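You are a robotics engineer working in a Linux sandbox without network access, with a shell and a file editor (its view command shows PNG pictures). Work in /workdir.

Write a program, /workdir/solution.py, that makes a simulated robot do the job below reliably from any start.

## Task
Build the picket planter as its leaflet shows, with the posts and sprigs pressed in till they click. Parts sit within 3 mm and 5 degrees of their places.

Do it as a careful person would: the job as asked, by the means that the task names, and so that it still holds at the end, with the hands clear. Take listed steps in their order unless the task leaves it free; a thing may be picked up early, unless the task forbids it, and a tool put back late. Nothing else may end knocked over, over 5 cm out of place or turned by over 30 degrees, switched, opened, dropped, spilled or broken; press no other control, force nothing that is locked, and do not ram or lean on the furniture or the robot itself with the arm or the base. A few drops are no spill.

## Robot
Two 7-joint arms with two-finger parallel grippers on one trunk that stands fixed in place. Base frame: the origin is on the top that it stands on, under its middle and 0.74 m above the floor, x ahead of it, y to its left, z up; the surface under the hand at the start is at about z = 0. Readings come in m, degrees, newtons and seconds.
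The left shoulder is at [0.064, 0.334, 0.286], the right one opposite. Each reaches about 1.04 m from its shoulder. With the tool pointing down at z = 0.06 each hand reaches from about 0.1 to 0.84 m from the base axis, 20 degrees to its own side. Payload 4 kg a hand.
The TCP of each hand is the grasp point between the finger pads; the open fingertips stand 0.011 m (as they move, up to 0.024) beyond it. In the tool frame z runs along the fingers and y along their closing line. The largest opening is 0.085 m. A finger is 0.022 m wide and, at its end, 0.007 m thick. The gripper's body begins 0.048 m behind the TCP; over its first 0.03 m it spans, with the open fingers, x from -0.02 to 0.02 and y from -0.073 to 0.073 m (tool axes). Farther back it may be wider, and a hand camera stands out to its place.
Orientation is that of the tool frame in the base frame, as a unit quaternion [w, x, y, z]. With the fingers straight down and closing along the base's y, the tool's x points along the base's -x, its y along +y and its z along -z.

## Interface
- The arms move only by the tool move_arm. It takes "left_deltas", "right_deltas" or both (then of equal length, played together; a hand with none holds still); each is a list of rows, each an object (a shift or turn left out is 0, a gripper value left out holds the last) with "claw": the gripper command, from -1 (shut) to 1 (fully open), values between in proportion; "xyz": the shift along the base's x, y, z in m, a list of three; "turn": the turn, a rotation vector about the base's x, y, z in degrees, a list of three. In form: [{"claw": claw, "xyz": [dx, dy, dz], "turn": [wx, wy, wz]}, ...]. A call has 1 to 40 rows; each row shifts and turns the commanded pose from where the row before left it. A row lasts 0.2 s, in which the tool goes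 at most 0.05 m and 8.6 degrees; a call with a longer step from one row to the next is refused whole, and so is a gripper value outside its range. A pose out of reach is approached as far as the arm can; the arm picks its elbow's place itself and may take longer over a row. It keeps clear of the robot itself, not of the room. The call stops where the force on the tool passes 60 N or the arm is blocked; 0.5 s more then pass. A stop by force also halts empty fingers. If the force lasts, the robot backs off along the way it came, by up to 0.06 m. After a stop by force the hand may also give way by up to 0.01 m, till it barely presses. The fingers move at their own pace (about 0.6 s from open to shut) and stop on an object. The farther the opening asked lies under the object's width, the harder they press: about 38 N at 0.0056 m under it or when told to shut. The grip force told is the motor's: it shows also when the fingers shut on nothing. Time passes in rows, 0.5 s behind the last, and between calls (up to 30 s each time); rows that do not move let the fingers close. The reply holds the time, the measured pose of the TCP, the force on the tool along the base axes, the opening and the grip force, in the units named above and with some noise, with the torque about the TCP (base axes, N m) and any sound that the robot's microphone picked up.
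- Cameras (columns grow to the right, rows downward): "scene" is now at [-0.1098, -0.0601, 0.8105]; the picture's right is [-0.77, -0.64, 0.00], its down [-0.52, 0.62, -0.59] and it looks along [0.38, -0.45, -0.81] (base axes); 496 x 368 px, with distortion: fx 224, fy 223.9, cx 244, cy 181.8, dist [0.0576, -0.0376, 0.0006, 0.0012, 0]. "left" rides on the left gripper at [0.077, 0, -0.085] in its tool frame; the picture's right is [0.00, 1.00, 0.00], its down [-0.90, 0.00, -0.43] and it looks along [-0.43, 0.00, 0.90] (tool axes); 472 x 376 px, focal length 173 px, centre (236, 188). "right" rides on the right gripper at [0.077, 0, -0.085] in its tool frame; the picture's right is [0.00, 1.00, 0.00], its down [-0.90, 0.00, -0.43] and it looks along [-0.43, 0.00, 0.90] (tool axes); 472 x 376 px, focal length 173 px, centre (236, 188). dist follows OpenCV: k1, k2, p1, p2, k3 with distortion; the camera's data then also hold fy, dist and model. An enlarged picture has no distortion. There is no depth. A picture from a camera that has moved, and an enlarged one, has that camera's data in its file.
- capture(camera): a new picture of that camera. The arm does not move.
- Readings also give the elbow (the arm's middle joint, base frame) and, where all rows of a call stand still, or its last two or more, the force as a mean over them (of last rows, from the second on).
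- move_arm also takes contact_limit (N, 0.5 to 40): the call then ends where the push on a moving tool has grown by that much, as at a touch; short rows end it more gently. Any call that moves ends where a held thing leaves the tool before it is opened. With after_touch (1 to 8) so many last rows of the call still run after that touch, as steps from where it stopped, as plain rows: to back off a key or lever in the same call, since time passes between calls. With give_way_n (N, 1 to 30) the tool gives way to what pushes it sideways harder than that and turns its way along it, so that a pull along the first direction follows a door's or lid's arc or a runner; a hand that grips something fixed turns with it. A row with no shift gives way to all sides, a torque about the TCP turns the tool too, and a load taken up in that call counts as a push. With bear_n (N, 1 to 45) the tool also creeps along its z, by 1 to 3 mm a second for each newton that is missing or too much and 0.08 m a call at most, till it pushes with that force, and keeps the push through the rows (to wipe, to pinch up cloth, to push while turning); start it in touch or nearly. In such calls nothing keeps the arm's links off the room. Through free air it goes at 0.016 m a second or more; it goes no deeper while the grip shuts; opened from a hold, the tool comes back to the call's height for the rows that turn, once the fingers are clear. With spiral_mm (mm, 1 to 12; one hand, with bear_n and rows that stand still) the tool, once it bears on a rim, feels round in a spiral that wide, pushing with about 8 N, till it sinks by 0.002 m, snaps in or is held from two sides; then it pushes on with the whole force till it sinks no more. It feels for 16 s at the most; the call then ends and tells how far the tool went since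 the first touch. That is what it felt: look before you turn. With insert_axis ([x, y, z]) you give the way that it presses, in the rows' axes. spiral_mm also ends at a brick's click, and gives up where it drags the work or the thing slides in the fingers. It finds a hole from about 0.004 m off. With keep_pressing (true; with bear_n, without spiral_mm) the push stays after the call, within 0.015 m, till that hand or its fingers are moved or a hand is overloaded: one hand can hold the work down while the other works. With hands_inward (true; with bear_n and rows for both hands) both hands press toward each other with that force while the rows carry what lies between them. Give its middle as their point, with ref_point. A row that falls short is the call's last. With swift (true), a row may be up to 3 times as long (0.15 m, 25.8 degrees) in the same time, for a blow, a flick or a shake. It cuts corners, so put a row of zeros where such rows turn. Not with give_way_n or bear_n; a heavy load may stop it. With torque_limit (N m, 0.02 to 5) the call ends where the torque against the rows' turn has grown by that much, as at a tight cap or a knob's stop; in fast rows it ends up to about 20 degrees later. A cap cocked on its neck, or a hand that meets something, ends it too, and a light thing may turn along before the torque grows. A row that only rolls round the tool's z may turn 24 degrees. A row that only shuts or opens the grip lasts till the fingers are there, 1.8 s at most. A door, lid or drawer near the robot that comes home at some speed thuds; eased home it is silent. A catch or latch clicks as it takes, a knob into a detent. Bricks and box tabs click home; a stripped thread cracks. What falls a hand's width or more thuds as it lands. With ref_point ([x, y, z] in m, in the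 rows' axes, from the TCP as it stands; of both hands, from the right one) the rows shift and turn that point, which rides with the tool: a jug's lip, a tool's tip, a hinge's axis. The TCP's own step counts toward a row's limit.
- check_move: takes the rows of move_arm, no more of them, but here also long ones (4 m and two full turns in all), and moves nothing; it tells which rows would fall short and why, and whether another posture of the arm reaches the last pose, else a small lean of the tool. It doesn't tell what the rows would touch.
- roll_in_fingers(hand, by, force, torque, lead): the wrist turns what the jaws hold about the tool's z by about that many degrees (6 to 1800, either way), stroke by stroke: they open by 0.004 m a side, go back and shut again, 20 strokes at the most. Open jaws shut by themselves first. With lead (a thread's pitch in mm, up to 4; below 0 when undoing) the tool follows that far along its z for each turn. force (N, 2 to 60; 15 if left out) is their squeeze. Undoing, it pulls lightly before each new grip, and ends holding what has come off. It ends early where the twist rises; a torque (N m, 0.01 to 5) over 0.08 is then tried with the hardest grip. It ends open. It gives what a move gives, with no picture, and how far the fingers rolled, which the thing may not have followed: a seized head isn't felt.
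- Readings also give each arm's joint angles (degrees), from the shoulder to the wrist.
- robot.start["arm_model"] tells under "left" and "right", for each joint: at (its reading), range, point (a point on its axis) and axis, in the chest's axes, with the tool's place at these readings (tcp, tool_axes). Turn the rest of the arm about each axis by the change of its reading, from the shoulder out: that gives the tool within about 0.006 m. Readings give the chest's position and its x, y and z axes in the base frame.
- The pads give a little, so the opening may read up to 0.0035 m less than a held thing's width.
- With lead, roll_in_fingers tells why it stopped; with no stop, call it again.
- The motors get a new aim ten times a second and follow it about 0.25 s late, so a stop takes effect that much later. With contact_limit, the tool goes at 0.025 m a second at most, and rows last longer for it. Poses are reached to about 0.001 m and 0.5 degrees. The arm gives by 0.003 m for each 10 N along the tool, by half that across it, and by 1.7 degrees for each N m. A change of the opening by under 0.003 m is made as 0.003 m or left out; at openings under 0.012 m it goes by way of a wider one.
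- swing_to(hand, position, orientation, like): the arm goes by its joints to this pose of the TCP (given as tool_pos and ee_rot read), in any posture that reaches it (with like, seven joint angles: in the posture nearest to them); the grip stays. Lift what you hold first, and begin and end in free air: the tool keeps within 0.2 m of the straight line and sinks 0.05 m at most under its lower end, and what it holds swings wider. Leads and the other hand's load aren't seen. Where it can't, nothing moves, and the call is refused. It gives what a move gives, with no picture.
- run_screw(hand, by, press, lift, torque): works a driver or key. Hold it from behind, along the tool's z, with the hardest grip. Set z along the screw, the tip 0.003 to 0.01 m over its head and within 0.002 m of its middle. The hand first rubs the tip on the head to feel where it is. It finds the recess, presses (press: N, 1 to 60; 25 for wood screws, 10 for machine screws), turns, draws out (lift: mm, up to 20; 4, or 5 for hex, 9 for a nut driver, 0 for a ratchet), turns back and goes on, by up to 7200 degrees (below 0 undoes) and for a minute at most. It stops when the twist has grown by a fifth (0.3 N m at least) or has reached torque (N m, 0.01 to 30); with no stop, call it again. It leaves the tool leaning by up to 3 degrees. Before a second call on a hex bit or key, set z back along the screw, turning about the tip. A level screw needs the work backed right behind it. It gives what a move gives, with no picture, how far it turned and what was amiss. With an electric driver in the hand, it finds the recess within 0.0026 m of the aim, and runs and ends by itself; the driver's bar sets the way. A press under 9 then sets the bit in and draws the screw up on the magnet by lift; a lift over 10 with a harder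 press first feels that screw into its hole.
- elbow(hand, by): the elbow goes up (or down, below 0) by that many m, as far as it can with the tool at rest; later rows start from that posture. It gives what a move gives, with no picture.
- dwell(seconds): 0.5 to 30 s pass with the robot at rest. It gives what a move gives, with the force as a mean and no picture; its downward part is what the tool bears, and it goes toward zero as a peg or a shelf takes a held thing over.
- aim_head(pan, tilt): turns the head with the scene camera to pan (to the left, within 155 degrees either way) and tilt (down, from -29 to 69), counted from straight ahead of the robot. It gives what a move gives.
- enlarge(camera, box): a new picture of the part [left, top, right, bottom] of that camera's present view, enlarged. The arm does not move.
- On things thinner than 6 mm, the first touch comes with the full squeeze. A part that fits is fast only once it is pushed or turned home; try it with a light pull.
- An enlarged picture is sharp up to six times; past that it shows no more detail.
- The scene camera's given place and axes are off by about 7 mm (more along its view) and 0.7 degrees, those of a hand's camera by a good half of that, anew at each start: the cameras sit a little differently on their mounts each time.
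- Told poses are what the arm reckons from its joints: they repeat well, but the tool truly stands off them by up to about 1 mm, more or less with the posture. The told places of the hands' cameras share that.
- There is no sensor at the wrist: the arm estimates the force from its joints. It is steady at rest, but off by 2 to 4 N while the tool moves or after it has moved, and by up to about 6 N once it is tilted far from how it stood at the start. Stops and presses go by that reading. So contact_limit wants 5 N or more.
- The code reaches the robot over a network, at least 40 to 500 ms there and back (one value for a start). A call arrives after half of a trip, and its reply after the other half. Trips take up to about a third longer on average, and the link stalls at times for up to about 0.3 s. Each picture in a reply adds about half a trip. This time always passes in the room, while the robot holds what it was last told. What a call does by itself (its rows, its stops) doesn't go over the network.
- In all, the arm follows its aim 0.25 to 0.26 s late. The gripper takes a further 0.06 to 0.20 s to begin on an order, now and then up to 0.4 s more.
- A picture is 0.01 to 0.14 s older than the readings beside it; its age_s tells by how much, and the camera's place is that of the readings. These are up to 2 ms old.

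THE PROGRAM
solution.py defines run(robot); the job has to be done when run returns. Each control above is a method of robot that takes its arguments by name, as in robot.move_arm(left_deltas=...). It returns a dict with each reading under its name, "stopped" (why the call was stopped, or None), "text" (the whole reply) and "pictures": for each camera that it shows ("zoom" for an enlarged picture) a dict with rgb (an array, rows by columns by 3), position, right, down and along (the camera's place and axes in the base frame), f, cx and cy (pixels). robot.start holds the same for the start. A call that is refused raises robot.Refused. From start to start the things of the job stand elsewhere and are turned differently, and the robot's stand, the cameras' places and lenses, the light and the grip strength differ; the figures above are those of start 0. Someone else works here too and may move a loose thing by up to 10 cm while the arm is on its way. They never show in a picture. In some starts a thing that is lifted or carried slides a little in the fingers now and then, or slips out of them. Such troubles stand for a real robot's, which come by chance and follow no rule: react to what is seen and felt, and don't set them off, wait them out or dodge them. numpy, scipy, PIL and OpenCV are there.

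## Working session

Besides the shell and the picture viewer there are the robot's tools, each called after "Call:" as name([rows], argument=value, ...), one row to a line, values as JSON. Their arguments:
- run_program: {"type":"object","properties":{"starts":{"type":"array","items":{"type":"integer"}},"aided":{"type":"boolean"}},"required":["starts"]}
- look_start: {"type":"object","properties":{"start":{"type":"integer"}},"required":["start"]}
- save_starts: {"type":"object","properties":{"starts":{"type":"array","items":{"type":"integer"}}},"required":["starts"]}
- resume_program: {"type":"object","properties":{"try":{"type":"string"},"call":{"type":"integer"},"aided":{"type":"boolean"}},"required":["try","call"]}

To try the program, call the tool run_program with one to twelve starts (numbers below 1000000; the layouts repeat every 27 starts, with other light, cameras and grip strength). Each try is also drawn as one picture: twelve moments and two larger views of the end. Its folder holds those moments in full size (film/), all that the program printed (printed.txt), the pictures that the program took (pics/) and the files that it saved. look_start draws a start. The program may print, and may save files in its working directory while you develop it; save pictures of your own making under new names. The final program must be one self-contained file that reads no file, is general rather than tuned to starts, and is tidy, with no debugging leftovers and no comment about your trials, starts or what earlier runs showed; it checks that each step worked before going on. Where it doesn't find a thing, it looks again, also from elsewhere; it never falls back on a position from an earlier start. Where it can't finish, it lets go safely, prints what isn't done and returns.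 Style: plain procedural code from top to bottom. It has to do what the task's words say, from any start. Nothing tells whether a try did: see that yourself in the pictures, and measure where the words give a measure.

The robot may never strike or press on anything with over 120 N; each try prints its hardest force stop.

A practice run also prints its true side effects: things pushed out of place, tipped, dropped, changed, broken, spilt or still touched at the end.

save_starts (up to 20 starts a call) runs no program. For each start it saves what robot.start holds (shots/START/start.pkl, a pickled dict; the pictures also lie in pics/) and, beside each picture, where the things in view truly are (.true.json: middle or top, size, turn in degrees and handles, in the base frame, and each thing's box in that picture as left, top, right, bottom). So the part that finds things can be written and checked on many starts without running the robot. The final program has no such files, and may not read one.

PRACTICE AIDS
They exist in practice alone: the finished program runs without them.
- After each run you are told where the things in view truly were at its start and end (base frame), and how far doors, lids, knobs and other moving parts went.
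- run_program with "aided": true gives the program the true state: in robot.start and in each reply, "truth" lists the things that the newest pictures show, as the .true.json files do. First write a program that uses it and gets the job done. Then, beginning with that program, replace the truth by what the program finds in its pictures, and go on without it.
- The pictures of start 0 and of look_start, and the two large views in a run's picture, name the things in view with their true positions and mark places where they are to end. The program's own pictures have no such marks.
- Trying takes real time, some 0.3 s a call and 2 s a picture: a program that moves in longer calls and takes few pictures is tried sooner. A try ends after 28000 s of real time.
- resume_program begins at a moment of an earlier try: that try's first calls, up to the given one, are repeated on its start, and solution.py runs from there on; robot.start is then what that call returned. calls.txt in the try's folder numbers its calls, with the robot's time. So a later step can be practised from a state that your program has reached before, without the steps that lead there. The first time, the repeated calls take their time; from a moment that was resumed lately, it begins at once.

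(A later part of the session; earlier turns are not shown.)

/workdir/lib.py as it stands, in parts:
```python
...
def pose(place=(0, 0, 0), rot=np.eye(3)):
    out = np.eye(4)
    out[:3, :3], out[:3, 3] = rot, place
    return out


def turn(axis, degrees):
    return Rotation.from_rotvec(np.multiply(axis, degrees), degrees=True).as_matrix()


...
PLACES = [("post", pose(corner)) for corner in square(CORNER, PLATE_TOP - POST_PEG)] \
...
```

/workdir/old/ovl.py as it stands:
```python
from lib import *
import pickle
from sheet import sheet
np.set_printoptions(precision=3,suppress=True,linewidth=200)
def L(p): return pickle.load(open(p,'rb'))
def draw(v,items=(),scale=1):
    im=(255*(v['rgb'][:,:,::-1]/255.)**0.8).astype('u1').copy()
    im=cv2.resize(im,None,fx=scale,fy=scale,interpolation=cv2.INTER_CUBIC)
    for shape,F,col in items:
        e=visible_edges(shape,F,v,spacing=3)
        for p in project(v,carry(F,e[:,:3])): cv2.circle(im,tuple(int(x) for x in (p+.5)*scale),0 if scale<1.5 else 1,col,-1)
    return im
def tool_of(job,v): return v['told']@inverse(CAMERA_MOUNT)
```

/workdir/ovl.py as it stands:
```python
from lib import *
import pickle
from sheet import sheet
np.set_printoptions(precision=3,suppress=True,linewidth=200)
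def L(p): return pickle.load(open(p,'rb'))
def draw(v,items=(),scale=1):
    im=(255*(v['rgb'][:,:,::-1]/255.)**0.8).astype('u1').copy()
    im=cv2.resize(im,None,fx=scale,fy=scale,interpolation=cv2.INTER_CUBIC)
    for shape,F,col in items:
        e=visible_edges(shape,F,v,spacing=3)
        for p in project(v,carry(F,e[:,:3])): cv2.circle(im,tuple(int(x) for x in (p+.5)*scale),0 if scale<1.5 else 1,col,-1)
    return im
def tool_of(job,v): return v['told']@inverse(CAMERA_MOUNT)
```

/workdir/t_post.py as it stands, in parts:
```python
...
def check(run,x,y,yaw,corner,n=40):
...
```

Call:
run_program(starts=[112,113,114,115,116,117,118,119,120,121,122,123])

```text
start 112: the program ran to its end; ended at 1747 s after 685 calls; force stops 0; side effects: none; picture: runs/047_start112/film.png
truly, at the start (base frame, m): planter base middle [0.218, -0.36, 0.026], turned -92.0 degrees; fence panel middle [0.273, -0.151, 0.053], turned -95.0 degrees; fence panel middle [0.323, -0.155, 0.053], turned -95.0 degrees; fence panel middle [0.373, -0.16, 0.053], turned -95.0 degrees; fence panel middle [0.422, -0.164, 0.053], turned -95.0 degrees; corner post middle [0.224, -0.083, 0.058], turned -95.0 degrees; corner post middle [0.22, -0.125, 0.058], turned -95.0 degrees; corner post middle [0.216, -0.167, 0.058], turned -95.0 degrees; corner post middle [0.212, -0.208, 0.058], turned -95.0 degrees; tall mandarin sprig middle [0.392, -0.284, 0.017], turned 98.0 degrees; blossom sprig middle [0.036, -0.499, 0.018], turned 179.0 degrees; blossom sprig middle [0.259, -0.692, 0.018], turned -67.0 degrees; short mandarin sprig middle [0.165, -0.671, 0.025], turned -74.0 degrees; short mandarin sprig middle [0.438, -0.433, 0.025], turned 11.0 degrees; short mandarin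 sprig middle [0.403, -0.583, 0.029], turned 101.0 degrees; short mandarin sprig middle [0.348, -0.681, 0.025], turned -61.0 degrees
truly, at the end (base frame, m): planter base middle [0.218, -0.36, 0.026], turned -91.0 degrees; fence panel middle [0.291, -0.362, 0.068], turned -91.0 degrees; fence panel middle [0.219, -0.288, 0.068], turned 178.0 degrees; fence panel middle [0.216, -0.433, 0.068], turned -1.0 degrees; fence panel middle [0.145, -0.359, 0.068], turned 89.0 degrees; corner post middle [0.144, -0.431, 0.057], turned -1.0 degrees; corner post middle [0.288, -0.434, 0.057], turned 179.0 degrees; corner post middle [0.291, -0.29, 0.057], turned -91.0 degrees; corner post middle [0.148, -0.287, 0.057], turned -91.0 degrees; tall mandarin sprig middle [0.218, -0.36, 0.129], turned 136.0 degrees; blossom sprig middle [0.219, -0.306, 0.113], turned 32.0 degrees; blossom sprig middle [0.217, -0.414, 0.113], turned 119.0 degrees; short mandarin sprig middle [0.265, -0.335, 0.11], turned -6.0 degrees; short mandarin sprig middle [0.172, -0.332, 0.11], turned -8.0 degrees; short mandarin sprig middle [0.17, -0.386, 0.11], turned -180.0 degrees; short mandarin sprig middle [0.264, -0.388, 0.11], turned 39.0 degrees
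The planter is built.

start 113: the program ran to its end; ended at 1830 s after 715 calls; force stops 0; side effects: none; picture: runs/047_start113/film.png
truly, at the start (base frame, m): planter base middle [0.23, -0.48, 0.026], turned -90.0 degrees; fence panel middle [0.209, -0.273, 0.053], turned -85.0 degrees; fence panel middle [0.259, -0.269, 0.053], turned -85.0 degrees; fence panel middle [0.309, -0.264, 0.053], turned -85.0 degrees; fence panel middle [0.359, -0.26, 0.053], turned -85.0 degrees; corner post middle [0.149, -0.216, 0.058], turned -85.0 degrees; corner post middle [0.153, -0.257, 0.058], turned -85.0 degrees; corner post middle [0.156, -0.299, 0.058], turned -85.0 degrees; corner post middle [0.16, -0.341, 0.058], turned -85.0 degrees; tall mandarin sprig middle [0.357, -0.443, 0.017], turned -158.0 degrees; blossom sprig middle [0.072, -0.711, 0.027], turned -78.0 degrees; blossom sprig middle [0.254, -0.765, 0.027], turned 43.0 degrees; short mandarin sprig middle [0.41, -0.604, 0.025], turned 31.0 degrees; short mandarin sprig middle [0.008, -0.479, 0.025], turned -160.0 degrees; short mandarin sprig middle [0.173, -0.754, 0.023], turned 51.0 degrees; short mandarin sprig middle [0.466, -0.751, 0.036], turned 13.0 degrees
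truly, at the end (base frame, m): planter base middle [0.23, -0.48, 0.026], turned -90.0 degrees; fence panel middle [0.231, -0.408, 0.068], turned -180.0 degrees; fence panel middle [0.303, -0.48, 0.068], turned 90.0 degrees; fence panel middle [0.23, -0.553, 0.068], turned 180.0 degrees; fence panel middle [0.158, -0.48, 0.068], turned -90.0 degrees; corner post middle [0.302, -0.552, 0.057], turned 180.0 degrees; corner post middle [0.302, -0.408, 0.057], turned -90.0 degrees; tall mandarin sprig middle [0.23, -0.48, 0.129], turned -29.0 degrees; blossom sprig middle [0.23, -0.426, 0.113], turned 12.0 degrees; blossom sprig middle [0.23, -0.534, 0.113], turned -82.0 degrees; short mandarin sprig middle [0.183, -0.453, 0.11], turned -68.0 degrees; short mandarin sprig middle [0.277, -0.507, 0.11], turned -2.0 degrees; short mandarin sprig middle [0.277, -0.453, 0.11], turned -136.0 degrees; short mandarin sprig middle [0.183, -0.507, 0.11], turned 132.0 degrees
The planter is built.

start 114: the program ran to its end; ended at 2011 s after 690 calls; force stops 0; side effects: none; picture: runs/047_start114/film.png
truly, at the start (base frame, m): planter base middle [0.279, -0.121, 0.026], turned -175.0 degrees; fence panel middle [0.319, 0.083, 0.053], turned -92.0 degrees; fence panel middle [0.369, 0.081, 0.053], turned -92.0 degrees; fence panel middle [0.419, 0.079, 0.053], turned -92.0 degrees; fence panel middle [0.469, 0.077, 0.053], turned -92.0 degrees; corner post middle [0.266, 0.148, 0.058], turned -92.0 degrees; corner post middle [0.265, 0.106, 0.058], turned -92.0 degrees; corner post middle [0.263, 0.064, 0.058], turned -92.0 degrees; corner post middle [0.262, 0.022, 0.058], turned -92.0 degrees; tall mandarin sprig middle [0.499, -0.335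, 0.017], turned -18.0 degrees; blossom sprig middle [0.144, -0.322, 0.017], turned 165.0 degrees; blossom sprig middle [0.021, -0.143, 0.018], turned 170.0 degrees; short mandarin sprig middle [0.488, -0.158, 0.025], turned 137.0 degrees; short mandarin sprig middle [0.465, -0.117, 0.025], turned -31.0 degrees; short mandarin sprig middle [0.186, -0.405, 0.025], turned -81.0 degrees; short mandarin sprig middle [0.227, -0.454, 0.025], turned -97.0 degrees
truly, at the end (base frame, m): planter base middle [0.279, -0.121, 0.026], turned -174.0 degrees; fence panel middle [0.286, -0.194, 0.068], turned -174.0 degrees; fence panel middle [0.352, -0.114, 0.068], turned 96.0 degrees; fence panel middle [0.273, -0.049, 0.068], turned 6.0 degrees; fence panel middle [0.208, -0.129, 0.068], turned -84.0 degrees; corner post middle [0.201, -0.056, 0.057], turned 96.0 degrees; corner post middle [0.344, -0.042, 0.057], turned 6.0 degrees; corner post middle [0.358, -0.186, 0.057], turned 6.0 degrees; corner post middle [0.215, -0.2, 0.057], turned 95.0 degrees; tall mandarin sprig middle [0.279, -0.121, 0.129], turned 56.0 degrees; blossom sprig middle [0.226, -0.126, 0.113], turned -83.0 degrees; blossom sprig middle [0.333, -0.116, 0.113], turned 27.0 degrees; short mandarin sprig middle [0.248, -0.077, 0.11], turned 59.0 degrees; short mandarin sprig middle [0.302, -0.072, 0.11], turned -122.0 degrees; short mandarin sprig middle [0.257, -0.17, 0.11], turned 78.0 degrees; short mandarin sprig middle [0.311, -0.165, 0.11], turned -99.0 degrees
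Trouble: the short is not where it was.
The planter is built.

start 115: the program ran to its end; ended at 2602 s after 855 calls; force stops 0; side effects: none; picture: runs/047_start115/film.png
truly, at the start (base frame, m): planter base middle [0.271, -0.115, 0.026], turned -85.0 degrees; fence panel middle [0.226, 0.08, 0.053], turned -86.0 degrees; fence panel middle [0.275, 0.083, 0.053], turned -86.0 degrees; fence panel middle [0.325, 0.087, 0.053], turned -86.0 degrees; fence panel middle [0.375, 0.09, 0.053], turned -86.0 degrees; corner post middle [0.166, 0.139, 0.058], turned -86.0 degrees; corner post middle [0.169, 0.097, 0.058], turned -86.0 degrees; corner post middle [0.172, 0.055, 0.058], turned -86.0 degrees; corner post middle [0.175, 0.013, 0.058], turned -86.0 degrees; tall mandarin sprig middle [0.496, -0.253, 0.027], turned 133.0 degrees; blossom sprig middle [0.278, -0.397, 0.017], turned 87.0 degrees; blossom sprig middle [0.486, -0.178, 0.017], turned -171.0 degrees; short mandarin sprig middle [0.156, -0.122, 0.025], turned 2.0 degrees; short mandarin sprig middle [0.115, -0.214, 0.025], turned -100.0 degrees; short mandarin sprig middle [0.196, -0.422, 0.025], turned 70.0 degrees; short mandarin sprig middle [0.517, -0.363, 0.025], turned -38.0 degrees
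truly, at the end (base frame, m): planter base middle [0.272, -0.114, 0.026], turned -85.0 degrees; fence panel middle [0.279, -0.186, 0.068], turned -175.0 degrees; fence panel middle [0.344, -0.108, 0.068], turned 95.0 degrees; fence panel middle [0.265, -0.042, 0.068], turned 5.0 degrees; fence panel middle [0.2, -0.12, 0.068], turned -85.0 degrees; corner post middle [0.206, -0.192, 0.057], turned 95.0 degrees; corner post middle [0.35, -0.179, 0.057], turned 94.0 degrees; corner post middle [0.337, -0.036, 0.057], turned 5.0 degrees; corner post middle [0.194, -0.049, 0.057], turned -86.0 degrees; tall mandarin sprig middle [0.272, -0.114, 0.129], turned 104.0 degrees; blossom sprig middle [0.267, -0.06, 0.113], turned 125.0 degrees; blossom sprig middle [0.276, -0.168, 0.113], turned 109.0 degrees; short mandarin sprig middle [0.227, -0.145, 0.11], turned -120.0 degrees; short mandarin sprig middle [0.321, -0.137, 0.11], turned 63.0 degrees; short mandarin sprig middle [0.316, -0.083, 0.11], turned -48.0 degrees; short mandarin sprig middle [0.223, -0.091, 0.11], turned 75.0 degrees
Trouble: the part has left the fingers.
Trouble: the short is not as it was in the fingers.
Trouble: the short is not where it was.
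The planter is built.

start 116: the program ran to its end; ended at 1493 s after 584 calls; force stops 0; side effects: none; picture: runs/047_start116/film.png
truly, at the start (base frame, m): planter base middle [0.305, -0.442, 0.026], turned -95.0 degrees; fence panel middle [0.292, -0.205, 0.053], turned -95.0 degrees; fence panel middle [0.342, -0.209, 0.053], turned -95.0 degrees; fence panel middle [0.392, -0.213, 0.053], turned -95.0 degrees; fence panel middle [0.441, -0.218, 0.053], turned -95.0 degrees; corner post middle [0.242, -0.138, 0.058], turned -95.0 degrees; corner post middle [0.239, -0.179, 0.058], turned -95.0 degrees; corner post middle [0.235, -0.221, 0.058], turned -95.0 degrees; corner post middle [0.232, -0.263, 0.058], turned -95.0 degrees; tall mandarin sprig middle [0.385, -0.575, 0.105], turned 90.0 degrees; blossom sprig middle [0.164, -0.64, 0.018], turned 15.0 degrees; blossom sprig middle [0.463, -0.612, 0.019], turned -104.0 degrees; short mandarin sprig middle [0.32, -0.736, 0.025], turned -89.0 degrees; short mandarin sprig middle [0.09, -0.489, 0.025], turned -37.0 degrees; short mandarin sprig middle [0.35, -0.645, 0.086], turned 90.0 degrees; short mandarin sprig middle [0.499, -0.432, 0.025], turned -51.0 degrees
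truly, at the end (base frame, m): planter base middle [0.305, -0.443, 0.026], turned -95.0 degrees; fence panel middle [0.311, -0.372, 0.068], turned 175.0 degrees; fence panel middle [0.378, -0.45, 0.068], turned 85.0 degrees; fence panel middle [0.3, -0.515, 0.068], turned 175.0 degrees; fence panel middle [0.234, -0.436, 0.068], turned -95.0 degrees; corner post middle [0.383, -0.377, 0.057], turned -95.0 degrees; corner post middle [0.371, -0.521, 0.057], turned -95.0 degrees; corner post middle [0.24, -0.365, 0.057], turned -95.0 degrees; corner post middle [0.227, -0.508, 0.057], turned 176.0 degrees; tall mandarin sprig middle [0.305, -0.443, 0.129], turned -35.0 degrees; blossom sprig middle [0.301, -0.496, 0.113], turned 121.0 degrees; blossom sprig middle [0.31, -0.389, 0.113], turned 68.0 degrees; short mandarin sprig middle [0.354, -0.42, 0.11], turned -20.0 degrees; short mandarin sprig middle [0.256, -0.465, 0.11], turned -176.0 degrees; short mandarin sprig middle [0.261, -0.412, 0.11], turned 85.0 degrees; short mandarin sprig middle [0.35, -0.474, 0.11], turned 18.0 degrees
The planter is built.

start 117: the program ran to its end; ended at 1775 s after 639 calls; force stops 0; side effects: none; picture: runs/047_start117/film.png
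truly, at the start (base frame, m): planter base middle [0.241, -0.114, 0.026], turned -91.0 degrees; fence panel middle [0.226, 0.1, 0.053], turned -92.0 degrees; fence panel middle [0.276, 0.099, 0.053], turned -92.0 degrees; fence panel middle [0.326, 0.097, 0.053], turned -92.0 degrees; fence panel middle [0.376, 0.096, 0.053], turned -92.0 degrees; corner post middle [0.173, 0.165, 0.058], turned -92.0 degrees; corner post middle [0.172, 0.123, 0.058], turned -92.0 degrees; corner post middle [0.171, 0.081, 0.058], turned -92.0 degrees; corner post middle [0.169, 0.039, 0.058], turned -92.0 degrees; tall mandarin sprig middle [0.443, -0.228, 0.017], turned -155.0 degrees; blossom sprig middle [0.212, -0.42, 0.018], turned -59.0 degrees; blossom sprig middle [0.447, -0.437, 0.017], turned -88.0 degrees; short mandarin sprig middle [0.232, -0.271, 0.086], turned 89.0 degrees; short mandarin sprig middle [0.348, -0.379, 0.029], turned -8.0 degrees; short mandarin sprig middle [0.384, -0.088, 0.025], turned 165.0 degrees; short mandarin sprig middle [0.492, -0.157, 0.025], turned 155.0 degrees
truly, at the end (base frame, m): planter base middle [0.24, -0.115, 0.026], turned -92.0 degrees; fence panel middle [0.313, -0.117, 0.068], turned 89.0 degrees; fence panel middle [0.243, -0.044, 0.068], turned 178.0 degrees; fence panel middle [0.239, -0.187, 0.068], turned -1.0 degrees; fence panel middle [0.168, -0.114, 0.068], turned -92.0 degrees; corner post middle [0.17, -0.041, 0.057], turned 89.0 degrees; corner post middle [0.314, -0.045, 0.057], turned 179.0 degrees; corner post middle [0.31, -0.189, 0.057], turned 179.0 degrees; corner post middle [0.167, -0.185, 0.057], turned 88.0 degrees; tall mandarin sprig middle [0.24, -0.115, 0.129], turned -46.0 degrees; blossom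 sprig middle [0.242, -0.061, 0.113], turned -116.0 degrees; blossom sprig middle [0.239, -0.169, 0.113], turned 49.0 degrees; short mandarin sprig middle [0.194, -0.087, 0.11], turned 163.0 degrees; short mandarin sprig middle [0.288, -0.089, 0.11], turned 0.0 degrees; short mandarin sprig middle [0.193, -0.141, 0.11], turned 158.0 degrees; short mandarin sprig middle [0.286, -0.143, 0.11], turned 127.0 degrees
Trouble: the blossom is not where it was.
The planter is built.

start 118: the program ran to its end; ended at 1575 s after 630 calls; force stops 0; side effects: none; picture: runs/047_start118/film.png
truly, at the start (base frame, m): planter base middle [0.264, -0.425, 0.026], turned -87.0 degrees; fence panel middle [0.311, -0.206, 0.053], turned -88.0 degrees; fence panel middle [0.361, -0.205, 0.053], turned -88.0 degrees; fence panel middle [0.411, -0.203, 0.053], turned -88.0 degrees; fence panel middle [0.461, -0.202, 0.053], turned -88.0 degrees; corner post middle [0.254, -0.145, 0.058], turned -88.0 degrees; corner post middle [0.256, -0.187, 0.058], turned -88.0 degrees; corner post middle [0.257, -0.229, 0.058], turned -88.0 degrees; corner post middle [0.258, -0.271, 0.058], turned -88.0 degrees; tall mandarin sprig middle [0.513, -0.639, 0.017], turned 30.0 degrees; blossom sprig middle [0.079, -0.467, 0.018], turned -79.0 degrees; blossom sprig middle [0.431, -0.409, 0.018], turned -33.0 degrees; short mandarin sprig middle [0.38, -0.738, 0.025], turned -117.0 degrees; short mandarin sprig middle [0.27, -0.72, 0.027], turned -51.0 degrees; short mandarin sprig middle [0.514, -0.444, 0.025], turned -75.0 degrees; short mandarin sprig middle [0.101, -0.675, 0.025], turned 147.0 degrees
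truly, at the end (base frame, m): planter base middle [0.264, -0.424, 0.026], turned -88.0 degrees; fence panel middle [0.262, -0.352, 0.068], turned -178.0 degrees; fence panel middle [0.337, -0.421, 0.068], turned -88.0 degrees; fence panel middle [0.267, -0.497, 0.068], turned 2.0 degrees; fence panel middle [0.192, -0.427, 0.068], turned -87.0 degrees; corner post middle [0.339, -0.493, 0.057], turned -178.0 degrees; corner post middle [0.334, -0.349, 0.057], turned -177.0 degrees; corner post middle [0.19, -0.355, 0.057], turned -177.0 degrees; corner post middle [0.195, -0.499, 0.057], turned -178.0 degrees; tall mandarin sprig middle [0.264, -0.424, 0.129], turned 142.0 degrees; blossom sprig middle [0.262, -0.37, 0.113], turned 1.0 degrees; blossom sprig middle [0.266, -0.478, 0.113], turned -51.0 degrees; short mandarin sprig middle [0.312, -0.449, 0.11], turned -12.0 degrees; short mandarin sprig middle [0.31, -0.395, 0.11], turned -35.0 degrees; short mandarin sprig middle [0.217, -0.399, 0.11], turned 114.0 degrees; short mandarin sprig middle [0.219, -0.453, 0.11], turned -175.0 degrees
The planter is built.

start 119: the program ran to its end; ended at 1904 s after 674 calls; force stops 0; side effects: none; picture: runs/047_start119/film.png
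truly, at the start (base frame, m): planter base middle [0.308, -0.419, 0.026], turned 3.0 degrees; fence panel middle [0.267, -0.2, 0.053], turned -90.0 degrees; fence panel middle [0.317, -0.2, 0.053], turned -90.0 degrees; fence panel middle [0.367, -0.2, 0.053], turned -90.0 degrees; fence panel middle [0.417, -0.2, 0.053], turned -90.0 degrees; corner post middle [0.212, -0.138, 0.058], turned -90.0 degrees; corner post middle [0.212, -0.18, 0.058], turned -90.0 degrees; corner post middle [0.212, -0.222, 0.058], turned -90.0 degrees; corner post middle [0.213, -0.264, 0.058], turned -90.0 degrees; tall mandarin sprig middle [0.13, -0.602, 0.017], turned -33.0 degrees; blossom sprig middle [0.379, -0.712, 0.018], turned 84.0 degrees; blossom sprig middle [0.515, -0.597, 0.018], turned 48.0 degrees; short mandarin sprig middle [0.491, -0.434, 0.025], turned -178.0 degrees; short mandarin sprig middle [0.198, -0.727, 0.025], turned 66.0 degrees; short mandarin sprig middle [0.493, -0.694, 0.025], turned 1.0 degrees; apricot kefir jar middle [0.455, -0.07, 0.036], turned -90.0 degrees
truly, at the end (base frame, m): planter base middle [0.308, -0.419, 0.026], turned 3.0 degrees; fence panel middle [0.38, -0.415, 0.068], turned 93.0 degrees; fence panel middle [0.312, -0.492, 0.068], turned 3.0 degrees; fence panel middle [0.237, -0.423, 0.068], turned -87.0 degrees; fence panel middle [0.303, -0.348, 0.068], turned -176.0 degrees; corner post middle [0.24, -0.495, 0.057], turned -176.0 degrees; corner post middle [0.384, -0.487, 0.057], turned -177.0 degrees; corner post middle [0.376, -0.343, 0.057], turned -176.0 degrees; corner post middle [0.232, -0.352, 0.057], turned -86.0 degrees; tall mandarin sprig middle [0.308, -0.419, 0.129], turned -132.0 degrees; blossom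 sprig middle [0.362, -0.416, 0.113], turned 118.0 degrees; blossom sprig middle [0.254, -0.423, 0.113], turned 5.0 degrees; short mandarin sprig middle [0.332, -0.371, 0.11], turned 42.0 degrees; short mandarin sprig middle [0.284, -0.468, 0.11], turned -83.0 degrees; short mandarin sprig middle [0.338, -0.464, 0.11], turned 177.0 degrees; short mandarin sprig middle [0.278, -0.374, 0.11], turned 34.0 degrees
The planter is built.

start 120: the program ran to its end; ended at 1725 s after 629 calls; force stops 0; side effects: none; picture: runs/047_start120/film.png
truly, at the start (base frame, m): planter base middle [0.28, -0.53, 0.026], turned -90.0 degrees; fence panel middle [0.309, -0.312, 0.053], turned -92.0 degrees; fence panel middle [0.359, -0.314, 0.053], turned -92.0 degrees; fence panel middle [0.409, -0.315, 0.053], turned -92.0 degrees; fence panel middle [0.459, -0.317, 0.053], turned -92.0 degrees; corner post middle [0.256, -0.248, 0.058], turned -92.0 degrees; corner post middle [0.255, -0.29, 0.058], turned -92.0 degrees; corner post middle [0.253, -0.332, 0.058], turned -92.0 degrees; corner post middle [0.252, -0.374, 0.058], turned -92.0 degrees; tall mandarin sprig middle [0.447, -0.677, 0.03], turned 35.0 degrees; blossom sprig middle [0.087, -0.697, 0.018], turned 16.0 degrees; blossom sprig middle [0.271, -0.811, 0.018], turned 73.0 degrees; short mandarin sprig middle [0.245, -0.675, 0.086], turned 90.0 degrees; short mandarin sprig middle [0.073, -0.512, 0.025], turned 146.0 degrees; short mandarin sprig middle [0.161, -0.709, 0.025], turned 175.0 degrees; short mandarin sprig middle [0.426, -0.501, 0.025], turned -167.0 degrees
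truly, at the end (base frame, m): planter base middle [0.28, -0.531, 0.026], turned -90.0 degrees; fence panel middle [0.28, -0.458, 0.068], turned -180.0 degrees; fence panel middle [0.352, -0.53, 0.068], turned 90.0 degrees; fence panel middle [0.28, -0.603, 0.068], turned 180.0 degrees; fence panel middle [0.208, -0.531, 0.068], turned 90.0 degrees; corner post middle [0.208, -0.602, 0.057], turned 0.0 degrees; corner post middle [0.352, -0.603, 0.057], turned -91.0 degrees; corner post middle [0.208, -0.458, 0.057], turned -93.0 degrees; corner post middle [0.352, -0.459, 0.057], turned -92.0 degrees; tall mandarin sprig middle [0.28, -0.531, 0.129], turned 112.0 degrees; blossom sprig middle [0.28, -0.585, 0.113], turned -28.0 degrees; blossom sprig middle [0.28, -0.477, 0.113], turned 111.0 degrees; short mandarin sprig middle [0.233, -0.503, 0.11], turned -120.0 degrees; short mandarin sprig middle [0.233, -0.557, 0.11], turned 95.0 degrees; short mandarin sprig middle [0.327, -0.558, 0.11], turned 155.0 degrees; short mandarin sprig middle [0.327, -0.504, 0.11], turned 9.0 degrees
The planter is built.

start 121: the program ran to its end; ended at 2017 s after 688 calls; force stops 0; side effects: none; picture: runs/047_start121/film.png
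truly, at the start (base frame, m): planter base middle [0.172, -0.068, 0.026], turned -89.0 degrees; fence panel middle [0.3, 0.129, 0.053], turned -88.0 degrees; fence panel middle [0.35, 0.13, 0.053], turned -88.0 degrees; fence panel middle [0.4, 0.131, 0.053], turned -88.0 degrees; fence panel middle [0.45, 0.133, 0.053], turned -88.0 degrees; corner post middle [0.243, 0.19, 0.058], turned -88.0 degrees; corner post middle [0.245, 0.148, 0.058], turned -88.0 degrees; corner post middle [0.246, 0.106, 0.058], turned -88.0 degrees; corner post middle [0.247, 0.064, 0.058], turned -88.0 degrees; tall mandarin sprig middle [0.332, -0.07, 0.024], turned 119.0 degrees; blossom sprig middle [0.107, -0.181, 0.017], turned 107.0 degrees; blossom sprig middle [0.23, -0.413, 0.018], turned -91.0 degrees; short mandarin sprig middle [0.364, -0.362, 0.025], turned 109.0 degrees; short mandarin sprig middle [0.372, -0.16, 0.027], turned 118.0 degrees; short mandarin sprig middle [0.502, -0.107, 0.025], turned 117.0 degrees; short mandarin sprig middle [0.471, -0.372, 0.025], turned 119.0 degrees
truly, at the end (base frame, m): planter base middle [0.172, -0.068, 0.026], turned -88.0 degrees; fence panel middle [0.171, 0.004, 0.068], turned 2.0 degrees; fence panel middle [0.245, -0.067, 0.068], turned 92.0 degrees; fence panel middle [0.174, -0.141, 0.068], turned 2.0 degrees; fence panel middle [0.1, -0.071, 0.068], turned 92.0 degrees; corner post middle [0.102, -0.142, 0.057], turned -178.0 degrees; corner post middle [0.098, 0.002, 0.057], turned 1.0 degrees; corner post middle [0.242, 0.006, 0.057], turned -179.0 degrees; corner post middle [0.246, -0.138, 0.057], turned 92.0 degrees; tall mandarin sprig middle [0.172, -0.068, 0.129], turned 23.0 degrees; blossom sprig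 middle [0.171, -0.014, 0.113], turned 57.0 degrees; blossom sprig middle [0.174, -0.122, 0.113], turned -21.0 degrees; short mandarin sprig middle [0.126, -0.097, 0.11], turned 29.0 degrees; short mandarin sprig middle [0.218, -0.04, 0.11], turned -32.0 degrees; short mandarin sprig middle [0.125, -0.043, 0.11], turned -35.0 degrees; short mandarin sprig middle [0.22, -0.094, 0.11], turned -76.0 degrees
The planter is built.

start 122: the program ran to its end; ended at 1676 s after 614 calls; force stops 0; side effects: none; picture: runs/047_start122/film.png
truly, at the start (base frame, m): planter base middle [0.299, -0.118, 0.026], turned -5.0 degrees; fence panel middle [0.256, 0.081, 0.053], turned -90.0 degrees; fence panel middle [0.306, 0.081, 0.053], turned -90.0 degrees; fence panel middle [0.356, 0.082, 0.053], turned -90.0 degrees; fence panel middle [0.406, 0.082, 0.053], turned -90.0 degrees; corner post middle [0.2, 0.144, 0.058], turned -90.0 degrees; corner post middle [0.2, 0.102, 0.058], turned -90.0 degrees; corner post middle [0.201, 0.06, 0.058], turned -90.0 degrees; corner post middle [0.201, 0.018, 0.058], turned -90.0 degrees; tall mandarin sprig middle [0.362, -0.442, 0.024], turned -74.0 degrees; blossom sprig middle [0.196, -0.418, 0.018], turned 121.0 degrees; blossom sprig middle [0.486, -0.244, 0.018], turned 64.0 degrees; short mandarin sprig middle [0.078, -0.118, 0.025], turned 178.0 degrees; short mandarin sprig middle [0.152, -0.287, 0.025], turned 175.0 degrees; short mandarin sprig middle [0.488, -0.095, 0.025], turned -46.0 degrees; short mandarin sprig middle [0.487, -0.398, 0.025], turned -34.0 degrees
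truly, at the end (base frame, m): planter base middle [0.298, -0.119, 0.026], turned -6.0 degrees; fence panel middle [0.291, -0.192, 0.068], turned -6.0 degrees; fence panel middle [0.37, -0.127, 0.068], turned -96.0 degrees; fence panel middle [0.227, -0.112, 0.068], turned 84.0 degrees; fence panel middle [0.306, -0.048, 0.068], turned -5.0 degrees; corner post middle [0.362, -0.198, 0.057], turned -6.0 degrees; corner post middle [0.377, -0.055, 0.057], turned 174.0 degrees; corner post middle [0.233, -0.04, 0.057], turned 173.0 degrees; corner post middle [0.219, -0.184, 0.057], turned 85.0 degrees; tall mandarin sprig middle [0.298, -0.119, 0.129], turned -13.0 degrees; blossom sprig middle [0.244, -0.114, 0.113], turned 68.0 degrees; blossom sprig middle [0.352, -0.125, 0.113], turned 85.0 degrees; short mandarin sprig middle [0.266, -0.163, 0.11], turned -132.0 degrees; short mandarin sprig middle [0.276, -0.07, 0.11], turned 111.0 degrees; short mandarin sprig middle [0.329, -0.075, 0.11], turned 81.0 degrees; short mandarin sprig middle [0.32, -0.168, 0.11], turned 122.0 degrees
The planter is built.

start 123: the program ran to its end; ended at 1704 s after 605 calls; force stops 0; side effects: none; picture: runs/047_start123/film.png
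truly, at the start (base frame, m): planter base middle [0.298, -0.515, 0.026], turned -87.0 degrees; fence panel middle [0.253, -0.307, 0.053], turned -85.0 degrees; fence panel middle [0.303, -0.303, 0.053], turned -85.0 degrees; fence panel middle [0.352, -0.299, 0.053], turned -85.0 degrees; fence panel middle [0.402, -0.295, 0.053], turned -85.0 degrees; corner post middle [0.193, -0.249, 0.058], turned -85.0 degrees; corner post middle [0.196, -0.29, 0.058], turned -85.0 degrees; corner post middle [0.199, -0.332, 0.058], turned -85.0 degrees; corner post middle [0.203, -0.374, 0.058], turned -85.0 degrees; tall mandarin sprig middle [0.455, -0.615, 0.017], turned -71.0 degrees; blossom sprig middle [0.061, -0.766, 0.018], turned -124.0 degrees; blossom sprig middle [0.541, -0.683, 0.018], turned -6.0 degrees; short mandarin sprig middle [0.108, -0.548, 0.025], turned -29.0 degrees; short mandarin sprig middle [0.471, -0.761, 0.019], turned -31.0 degrees; short mandarin sprig middle [0.493, -0.487, 0.025], turned -169.0 degrees; short mandarin sprig middle [0.442, -0.844, 0.025], turned -98.0 degrees
truly, at the end (base frame, m): planter base middle [0.299, -0.514, 0.026], turned -87.0 degrees; fence panel middle [0.296, -0.442, 0.068], turned -177.0 degrees; fence panel middle [0.372, -0.509, 0.068], turned 93.0 degrees; fence panel middle [0.303, -0.586, 0.068], turned -177.0 degrees; fence panel middle [0.228, -0.517, 0.068], turned -87.0 degrees; corner post middle [0.374, -0.582, 0.057], turned -176.0 degrees; corner post middle [0.224, -0.445, 0.057], turned -87.0 degrees; corner post middle [0.231, -0.589, 0.057], turned -177.0 degrees; corner post middle [0.368, -0.438, 0.057], turned -87.0 degrees; tall mandarin sprig middle [0.299, -0.514, 0.129], turned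 5.0 degrees; blossom sprig middle [0.297, -0.46, 0.113], turned -4.0 degrees; blossom sprig middle [0.302, -0.567, 0.113], turned 159.0 degrees; short mandarin sprig middle [0.345, -0.484, 0.11], turned -3.0 degrees; short mandarin sprig middle [0.251, -0.489, 0.11], turned -127.0 degrees; short mandarin sprig middle [0.254, -0.543, 0.11], turned -171.0 degrees; short mandarin sprig middle [0.347, -0.538, 0.11], turned -18.0 degrees
The planter is built.
```

```bash
cd /workdir && cat t_post.py && ls runs/047_start113 runs/047_start113/film && ls runs/047_start113/pics | tail -8 && cat runs/047_start113/printed.txt | cut -c1-200 && grep -n -i "left the tool\|thud" runs/047_*/calls.txt | cut -c1-260 | head
```

```text
from ovl import *
import glob,json,sys
from PIL import Image
def view_of(f):
    c=json.load(open(f[:-3]+'json')); F=pose(c['position'],Rotation.from_matrix(np.column_stack([c['right'],c['down'],c['along']])).as_matrix())
    rgb=np.array(Image.open(f).convert('RGB'))
    return dict(frame=F,told=F,rgb=rgb,f=c['f'],cx=c['cx'],cy=c['cy'],free_range=np.full((rgb.shape[0]//4+1,rgb.shape[1]//4+1),9,np.float32))
def check(run,x,y,yaw,corner,n=40):
    base=pose((x,y,0),turn(Z,yaw)); k=min(range(4),key=lambda k:np.linalg.norm((base@PLACES[k][1])[:2,3]-corner))
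    rest=joined_shape('base',[p for j,p in enumerate(PLACES[:8]) if j!=k]); out=[]
    for f in sorted(glob.glob(run+'/pics/*zoom.png'))[-n:]:
        v=view_of(f)
        if not lookup(v,carry(base@PLACES[k][1],np.array([[0,0,.1]])))[2].all() or np.linalg.norm(v['frame'][:3,3]-base[:3,3])>0.45: continue
        b,s=fit_shape(rest,base,[v],(8,8,8,1,1,2),tries=400)
        if s<0.3: continue
        home=b@PLACES[k][1]; F,s2=fit_shape(MODELS['post']['shape'],home,[v],(1,1,6,1,1,1),hiders=placed_pieces(b,rest['pieces']),tries=300)
        out.append((s2,s,pose_error(home,F),v,home,f))
    out.sort(key=lambda o:-o[0]-o[1])
    for o in out[:3]: print(run,o[5][-12:],'share %.2f/%.2f'%o[:2],'off mm',(o[2][:3]*1000).round(1),'deg',np.degrees(o[2][3:]).round(1))
    o=out[0]; im=draw(o[3]); c=project(o[3],carry(o[4],0.08*Z)); cv2.circle(im,tuple(int(a) for a in c),35,(0,0,255),2); cv2.putText(im,run[-3:],(5,25),0,0.9,(255,0,0),2)
    return cv2.resize(im,(472,376))
if __name__=='__main__':
    ims=[check('runs/044_start100',.216,-.367,-89.5,(.145,-.44)),check('runs/044_start107',.276,-.319,-85,(.354,-.384)),
         check('runs/044_start108',.22,-.372,-88,(.15,-.446)),check('runs/044_start109',.23,-.48,-90,(.158,-.552))]
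    cv2.imwrite('tmp/a.png',np.vstack([np.hstack(ims[:2]),np.hstack(ims[2:])]))
runs/047_start113:
calls.txt
film
film.png
pics
printed.txt
solution.py

runs/047_start113/film:
00_0s.png
01_60s.png
02_124s.png
03_193s.png
04_268s.png
05_424s.png
06_592s.png
07_879s.png
08_1043s.png
09_1299s.png
10_1519s.png
11_1830s.png
760_zoom.json
760_zoom.png
761_zoom.json
761_zoom.png
765_zoom.json
765_zoom.png
766_zoom.json
766_zoom.png
The planter is built.
```

View /workdir/runs/047_start113/film.png

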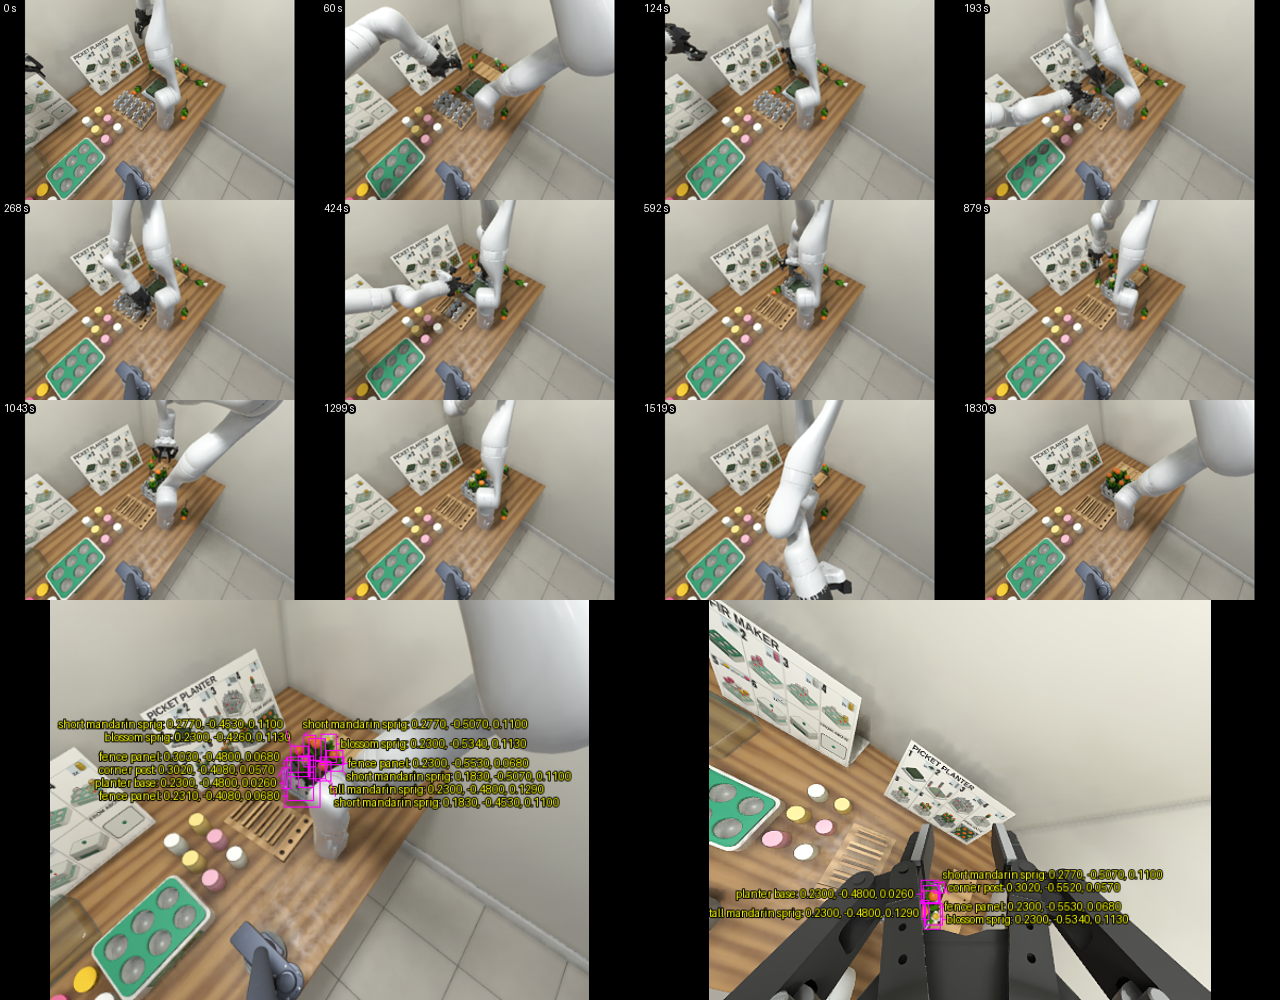

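```bash
cd /workdir && cat > tmp/chk.py <<'EOF'
import sys; sys.path.insert(0,'/workdir')
from t_post import *
ims=[check('runs/047_start113',.23,-.48,-90,c) for c in ((.158,-.552),(.158,-.408))]
cv2.imwrite('tmp/a.png',np.hstack(ims))
# true end positions copied from the run's reply: base (x,y,yaw), then panels, posts (x,y,yaw), then sprigs (x,y)
E={
112:((.218,-.36,-91),[(.291,-.362,-91),(.219,-.288,178),(.216,-.433,-1),(.145,-.359,89)],[(.144,-.431,-1),(.288,-.434,179),(.291,-.29,-91),(.148,-.287,-91)],[(.218,-.36),(.219,-.306),(.217,-.414),(.265,-.335),(.172,-.332),(.17,-.386),(.264,-.388)]),
113:((.23,-.48,-90),[(.231,-.408,-180),(.303,-.48,90),(.23,-.553,180),(.158,-.48,-90)],[(.302,-.552,180),(.302,-.408,-90)],[(.23,-.48),(.23,-.426),(.23,-.534),(.183,-.453),(.277,-.507),(.277,-.453),(.183,-.507)]),
114:((.279,-.121,-174),[(.286,-.194,-174),(.352,-.114,96),(.273,-.049,6),(.208,-.129,-84)],[(.201,-.056,96),(.344,-.042,6),(.358,-.186,6),(.215,-.2,95)],[(.279,-.121),(.226,-.126),(.333,-.116),(.248,-.077),(.302,-.072),(.257,-.17),(.311,-.165)]),
115:((.272,-.114,-85),[(.279,-.186,-175),(.344,-.108,95),(.265,-.042,5),(.2,-.12,-85)],[(.206,-.192,95),(.35,-.179,94),(.337,-.036,5),(.194,-.049,-86)],[(.272,-.114),(.267,-.06),(.276,-.168),(.227,-.145),(.321,-.137),(.316,-.083),(.223,-.091)]),
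116:((.305,-.443,-95),[(.311,-.372,175),(.378,-.45,85),(.3,-.515,175),(.234,-.436,-95)],[(.383,-.377,-95),(.371,-.521,-95),(.24,-.365,-95),(.227,-.508,176)],[(.305,-.443),(.301,-.496),(.31,-.389),(.354,-.42),(.256,-.465),(.261,-.412),(.35,-.474)]),
117:((.24,-.115,-92),[(.313,-.117,89),(.243,-.044,178),(.239,-.187,-1),(.168,-.114,-92)],[(.17,-.041,89),(.314,-.045,179),(.31,-.189,179),(.167,-.185,88)],[(.24,-.115),(.242,-.061),(.239,-.169),(.194,-.087),(.288,-.089),(.193,-.141),(.286,-.143)]),
118:((.264,-.424,-88),[(.262,-.352,-178),(.337,-.421,-88),(.267,-.497,2),(.192,-.427,-87)],[(.339,-.493,-178),(.334,-.349,-177),(.19,-.355,-177),(.195,-.499,-178)],[(.264,-.424),(.262,-.37),(.266,-.478),(.312,-.449),(.31,-.395),(.217,-.399),(.219,-.453)]),
119:((.308,-.419,3),[(.38,-.415,93),(.312,-.492,3),(.237,-.423,-87),(.303,-.348,-176)],[(.24,-.495,-176),(.384,-.487,-177),(.376,-.343,-176),(.232,-.352,-86)],[(.308,-.419),(.362,-.416),(.254,-.423),(.332,-.371),(.284,-.468),(.338,-.464),(.278,-.374)]),
120:((.28,-.531,-90),[(.28,-.458,-180),(.352,-.53,90),(.28,-.603,180),(.208,-.531,90)],[(.208,-.602,0),(.352,-.603,-91),(.208,-.458,-93),(.352,-.459,-92)],[(.28,-.531),(.28,-.585),(.28,-.477),(.233,-.503),(.233,-.557),(.327,-.558),(.327,-.504)]),
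121:((.172,-.068,-88),[(.171,.004,2),(.245,-.067,92),(.174,-.141,2),(.1,-.071,92)],[(.102,-.142,-178),(.098,.002,1),(.242,.006,-179),(.246,-.138,92)],[(.172,-.068),(.171,-.014),(.174,-.122),(.126,-.097),(.218,-.04),(.125,-.043),(.22,-.094)]),
122:((.298,-.119,-6),[(.291,-.192,-6),(.37,-.127,-96),(.227,-.112,84),(.306,-.048,-5)],[(.362,-.198,-6),(.377,-.055,174),(.233,-.04,173),(.219,-.184,85)],[(.298,-.119),(.244,-.114),(.352,-.125),(.266,-.163),(.276,-.07),(.329,-.075),(.32,-.168)]),
123:((.299,-.514,-87),[(.296,-.442,-177),(.372,-.509,93),(.303,-.586,-177),(.228,-.517,-87)],[(.374,-.582,-176),(.224,-.445,-87),(.231,-.589,-177),(.368,-.438,-87)],[(.299,-.514),(.297,-.46),(.302,-.567),(.345,-.484),(.251,-.489),(.254,-.543),(.347,-.538)])}
for n,(b,pan,pos,spr) in E.items():
    base=pose((b[0],b[1],0),turn(Z,b[2])); worst=0
    for kinds,pts in ((['panel']*4,pan),(['post']*4,pos),(['tall']+['blossom']*2+['short']*4,spr)):
        for k,p in zip(kinds,pts):
            worst=max(worst,min(np.linalg.norm((base@F)[:2,3]-p[:2]) for kk,F in PLACES if kk==k))
    print(n,'worst offset %.1f mm'%(worst*1000),'worst turn',max(abs((p[2]-b[2]+45)%90-45) for p in pan+pos))
EOF
python3 tmp/chk.py; cat runs/047_start115/printed.txt; grep -n "dwell" -B3 runs/047_start115/calls.txt | cut -c1-200
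```

```text
runs/047_start113 629_zoom.png share 0.57/0.32 off mm [-0.2 -0.1 -0.4] deg [ 0.2 -0.2 -0. ]
runs/047_start113 626_zoom.png share 0.44/0.44 off mm [-0.1 -0.1 -0.8] deg [ 0.1 -0.1  0. ]
runs/047_start113 532_zoom.png share 0.50/0.33 off mm [-0.2 -0.1 -0.8] deg [ 0.1 -0.2  0. ]
runs/047_start113 629_zoom.png share 0.63/0.31 off mm [ 0.  -0.  -0.7] deg [0.1 0.1 0.1]
runs/047_start113 625_zoom.png share 0.60/0.32 off mm [-0.  -0.1 -0.4] deg [ 0.1 -0.   0. ]
runs/047_start113 532_zoom.png share 0.50/0.33 off mm [ 0.  -0.   0.1] deg [-0.   0.1 -0. ]
112 worst offset 1.3 mm worst turn 1
113 worst offset 1.0 mm worst turn 0
114 worst offset 1.6 mm worst turn 1
115 worst offset 0.8 mm worst turn 1
116 worst offset 1.5 mm worst turn 1
117 worst offset 1.6 mm worst turn 1
118 worst offset 1.2 mm worst turn 1
119 worst offset 1.5 mm worst turn 1
120 worst offset 1.0 mm worst turn 3
121 worst offset 1.8 mm worst turn 1
122 worst offset 1.5 mm worst turn 1
123 worst offset 1.7 mm worst turn 1
Trouble: the part has left the fingers.
Trouble: the short is not as it was in the fingers.
Trouble: the short is not where it was.
The planter is built.
396-396 1070.3 s move_arm
397-397 1071.8 s move_arm
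398-398 1082.4 s swing_to
399:399 1084.8 s dwell
```

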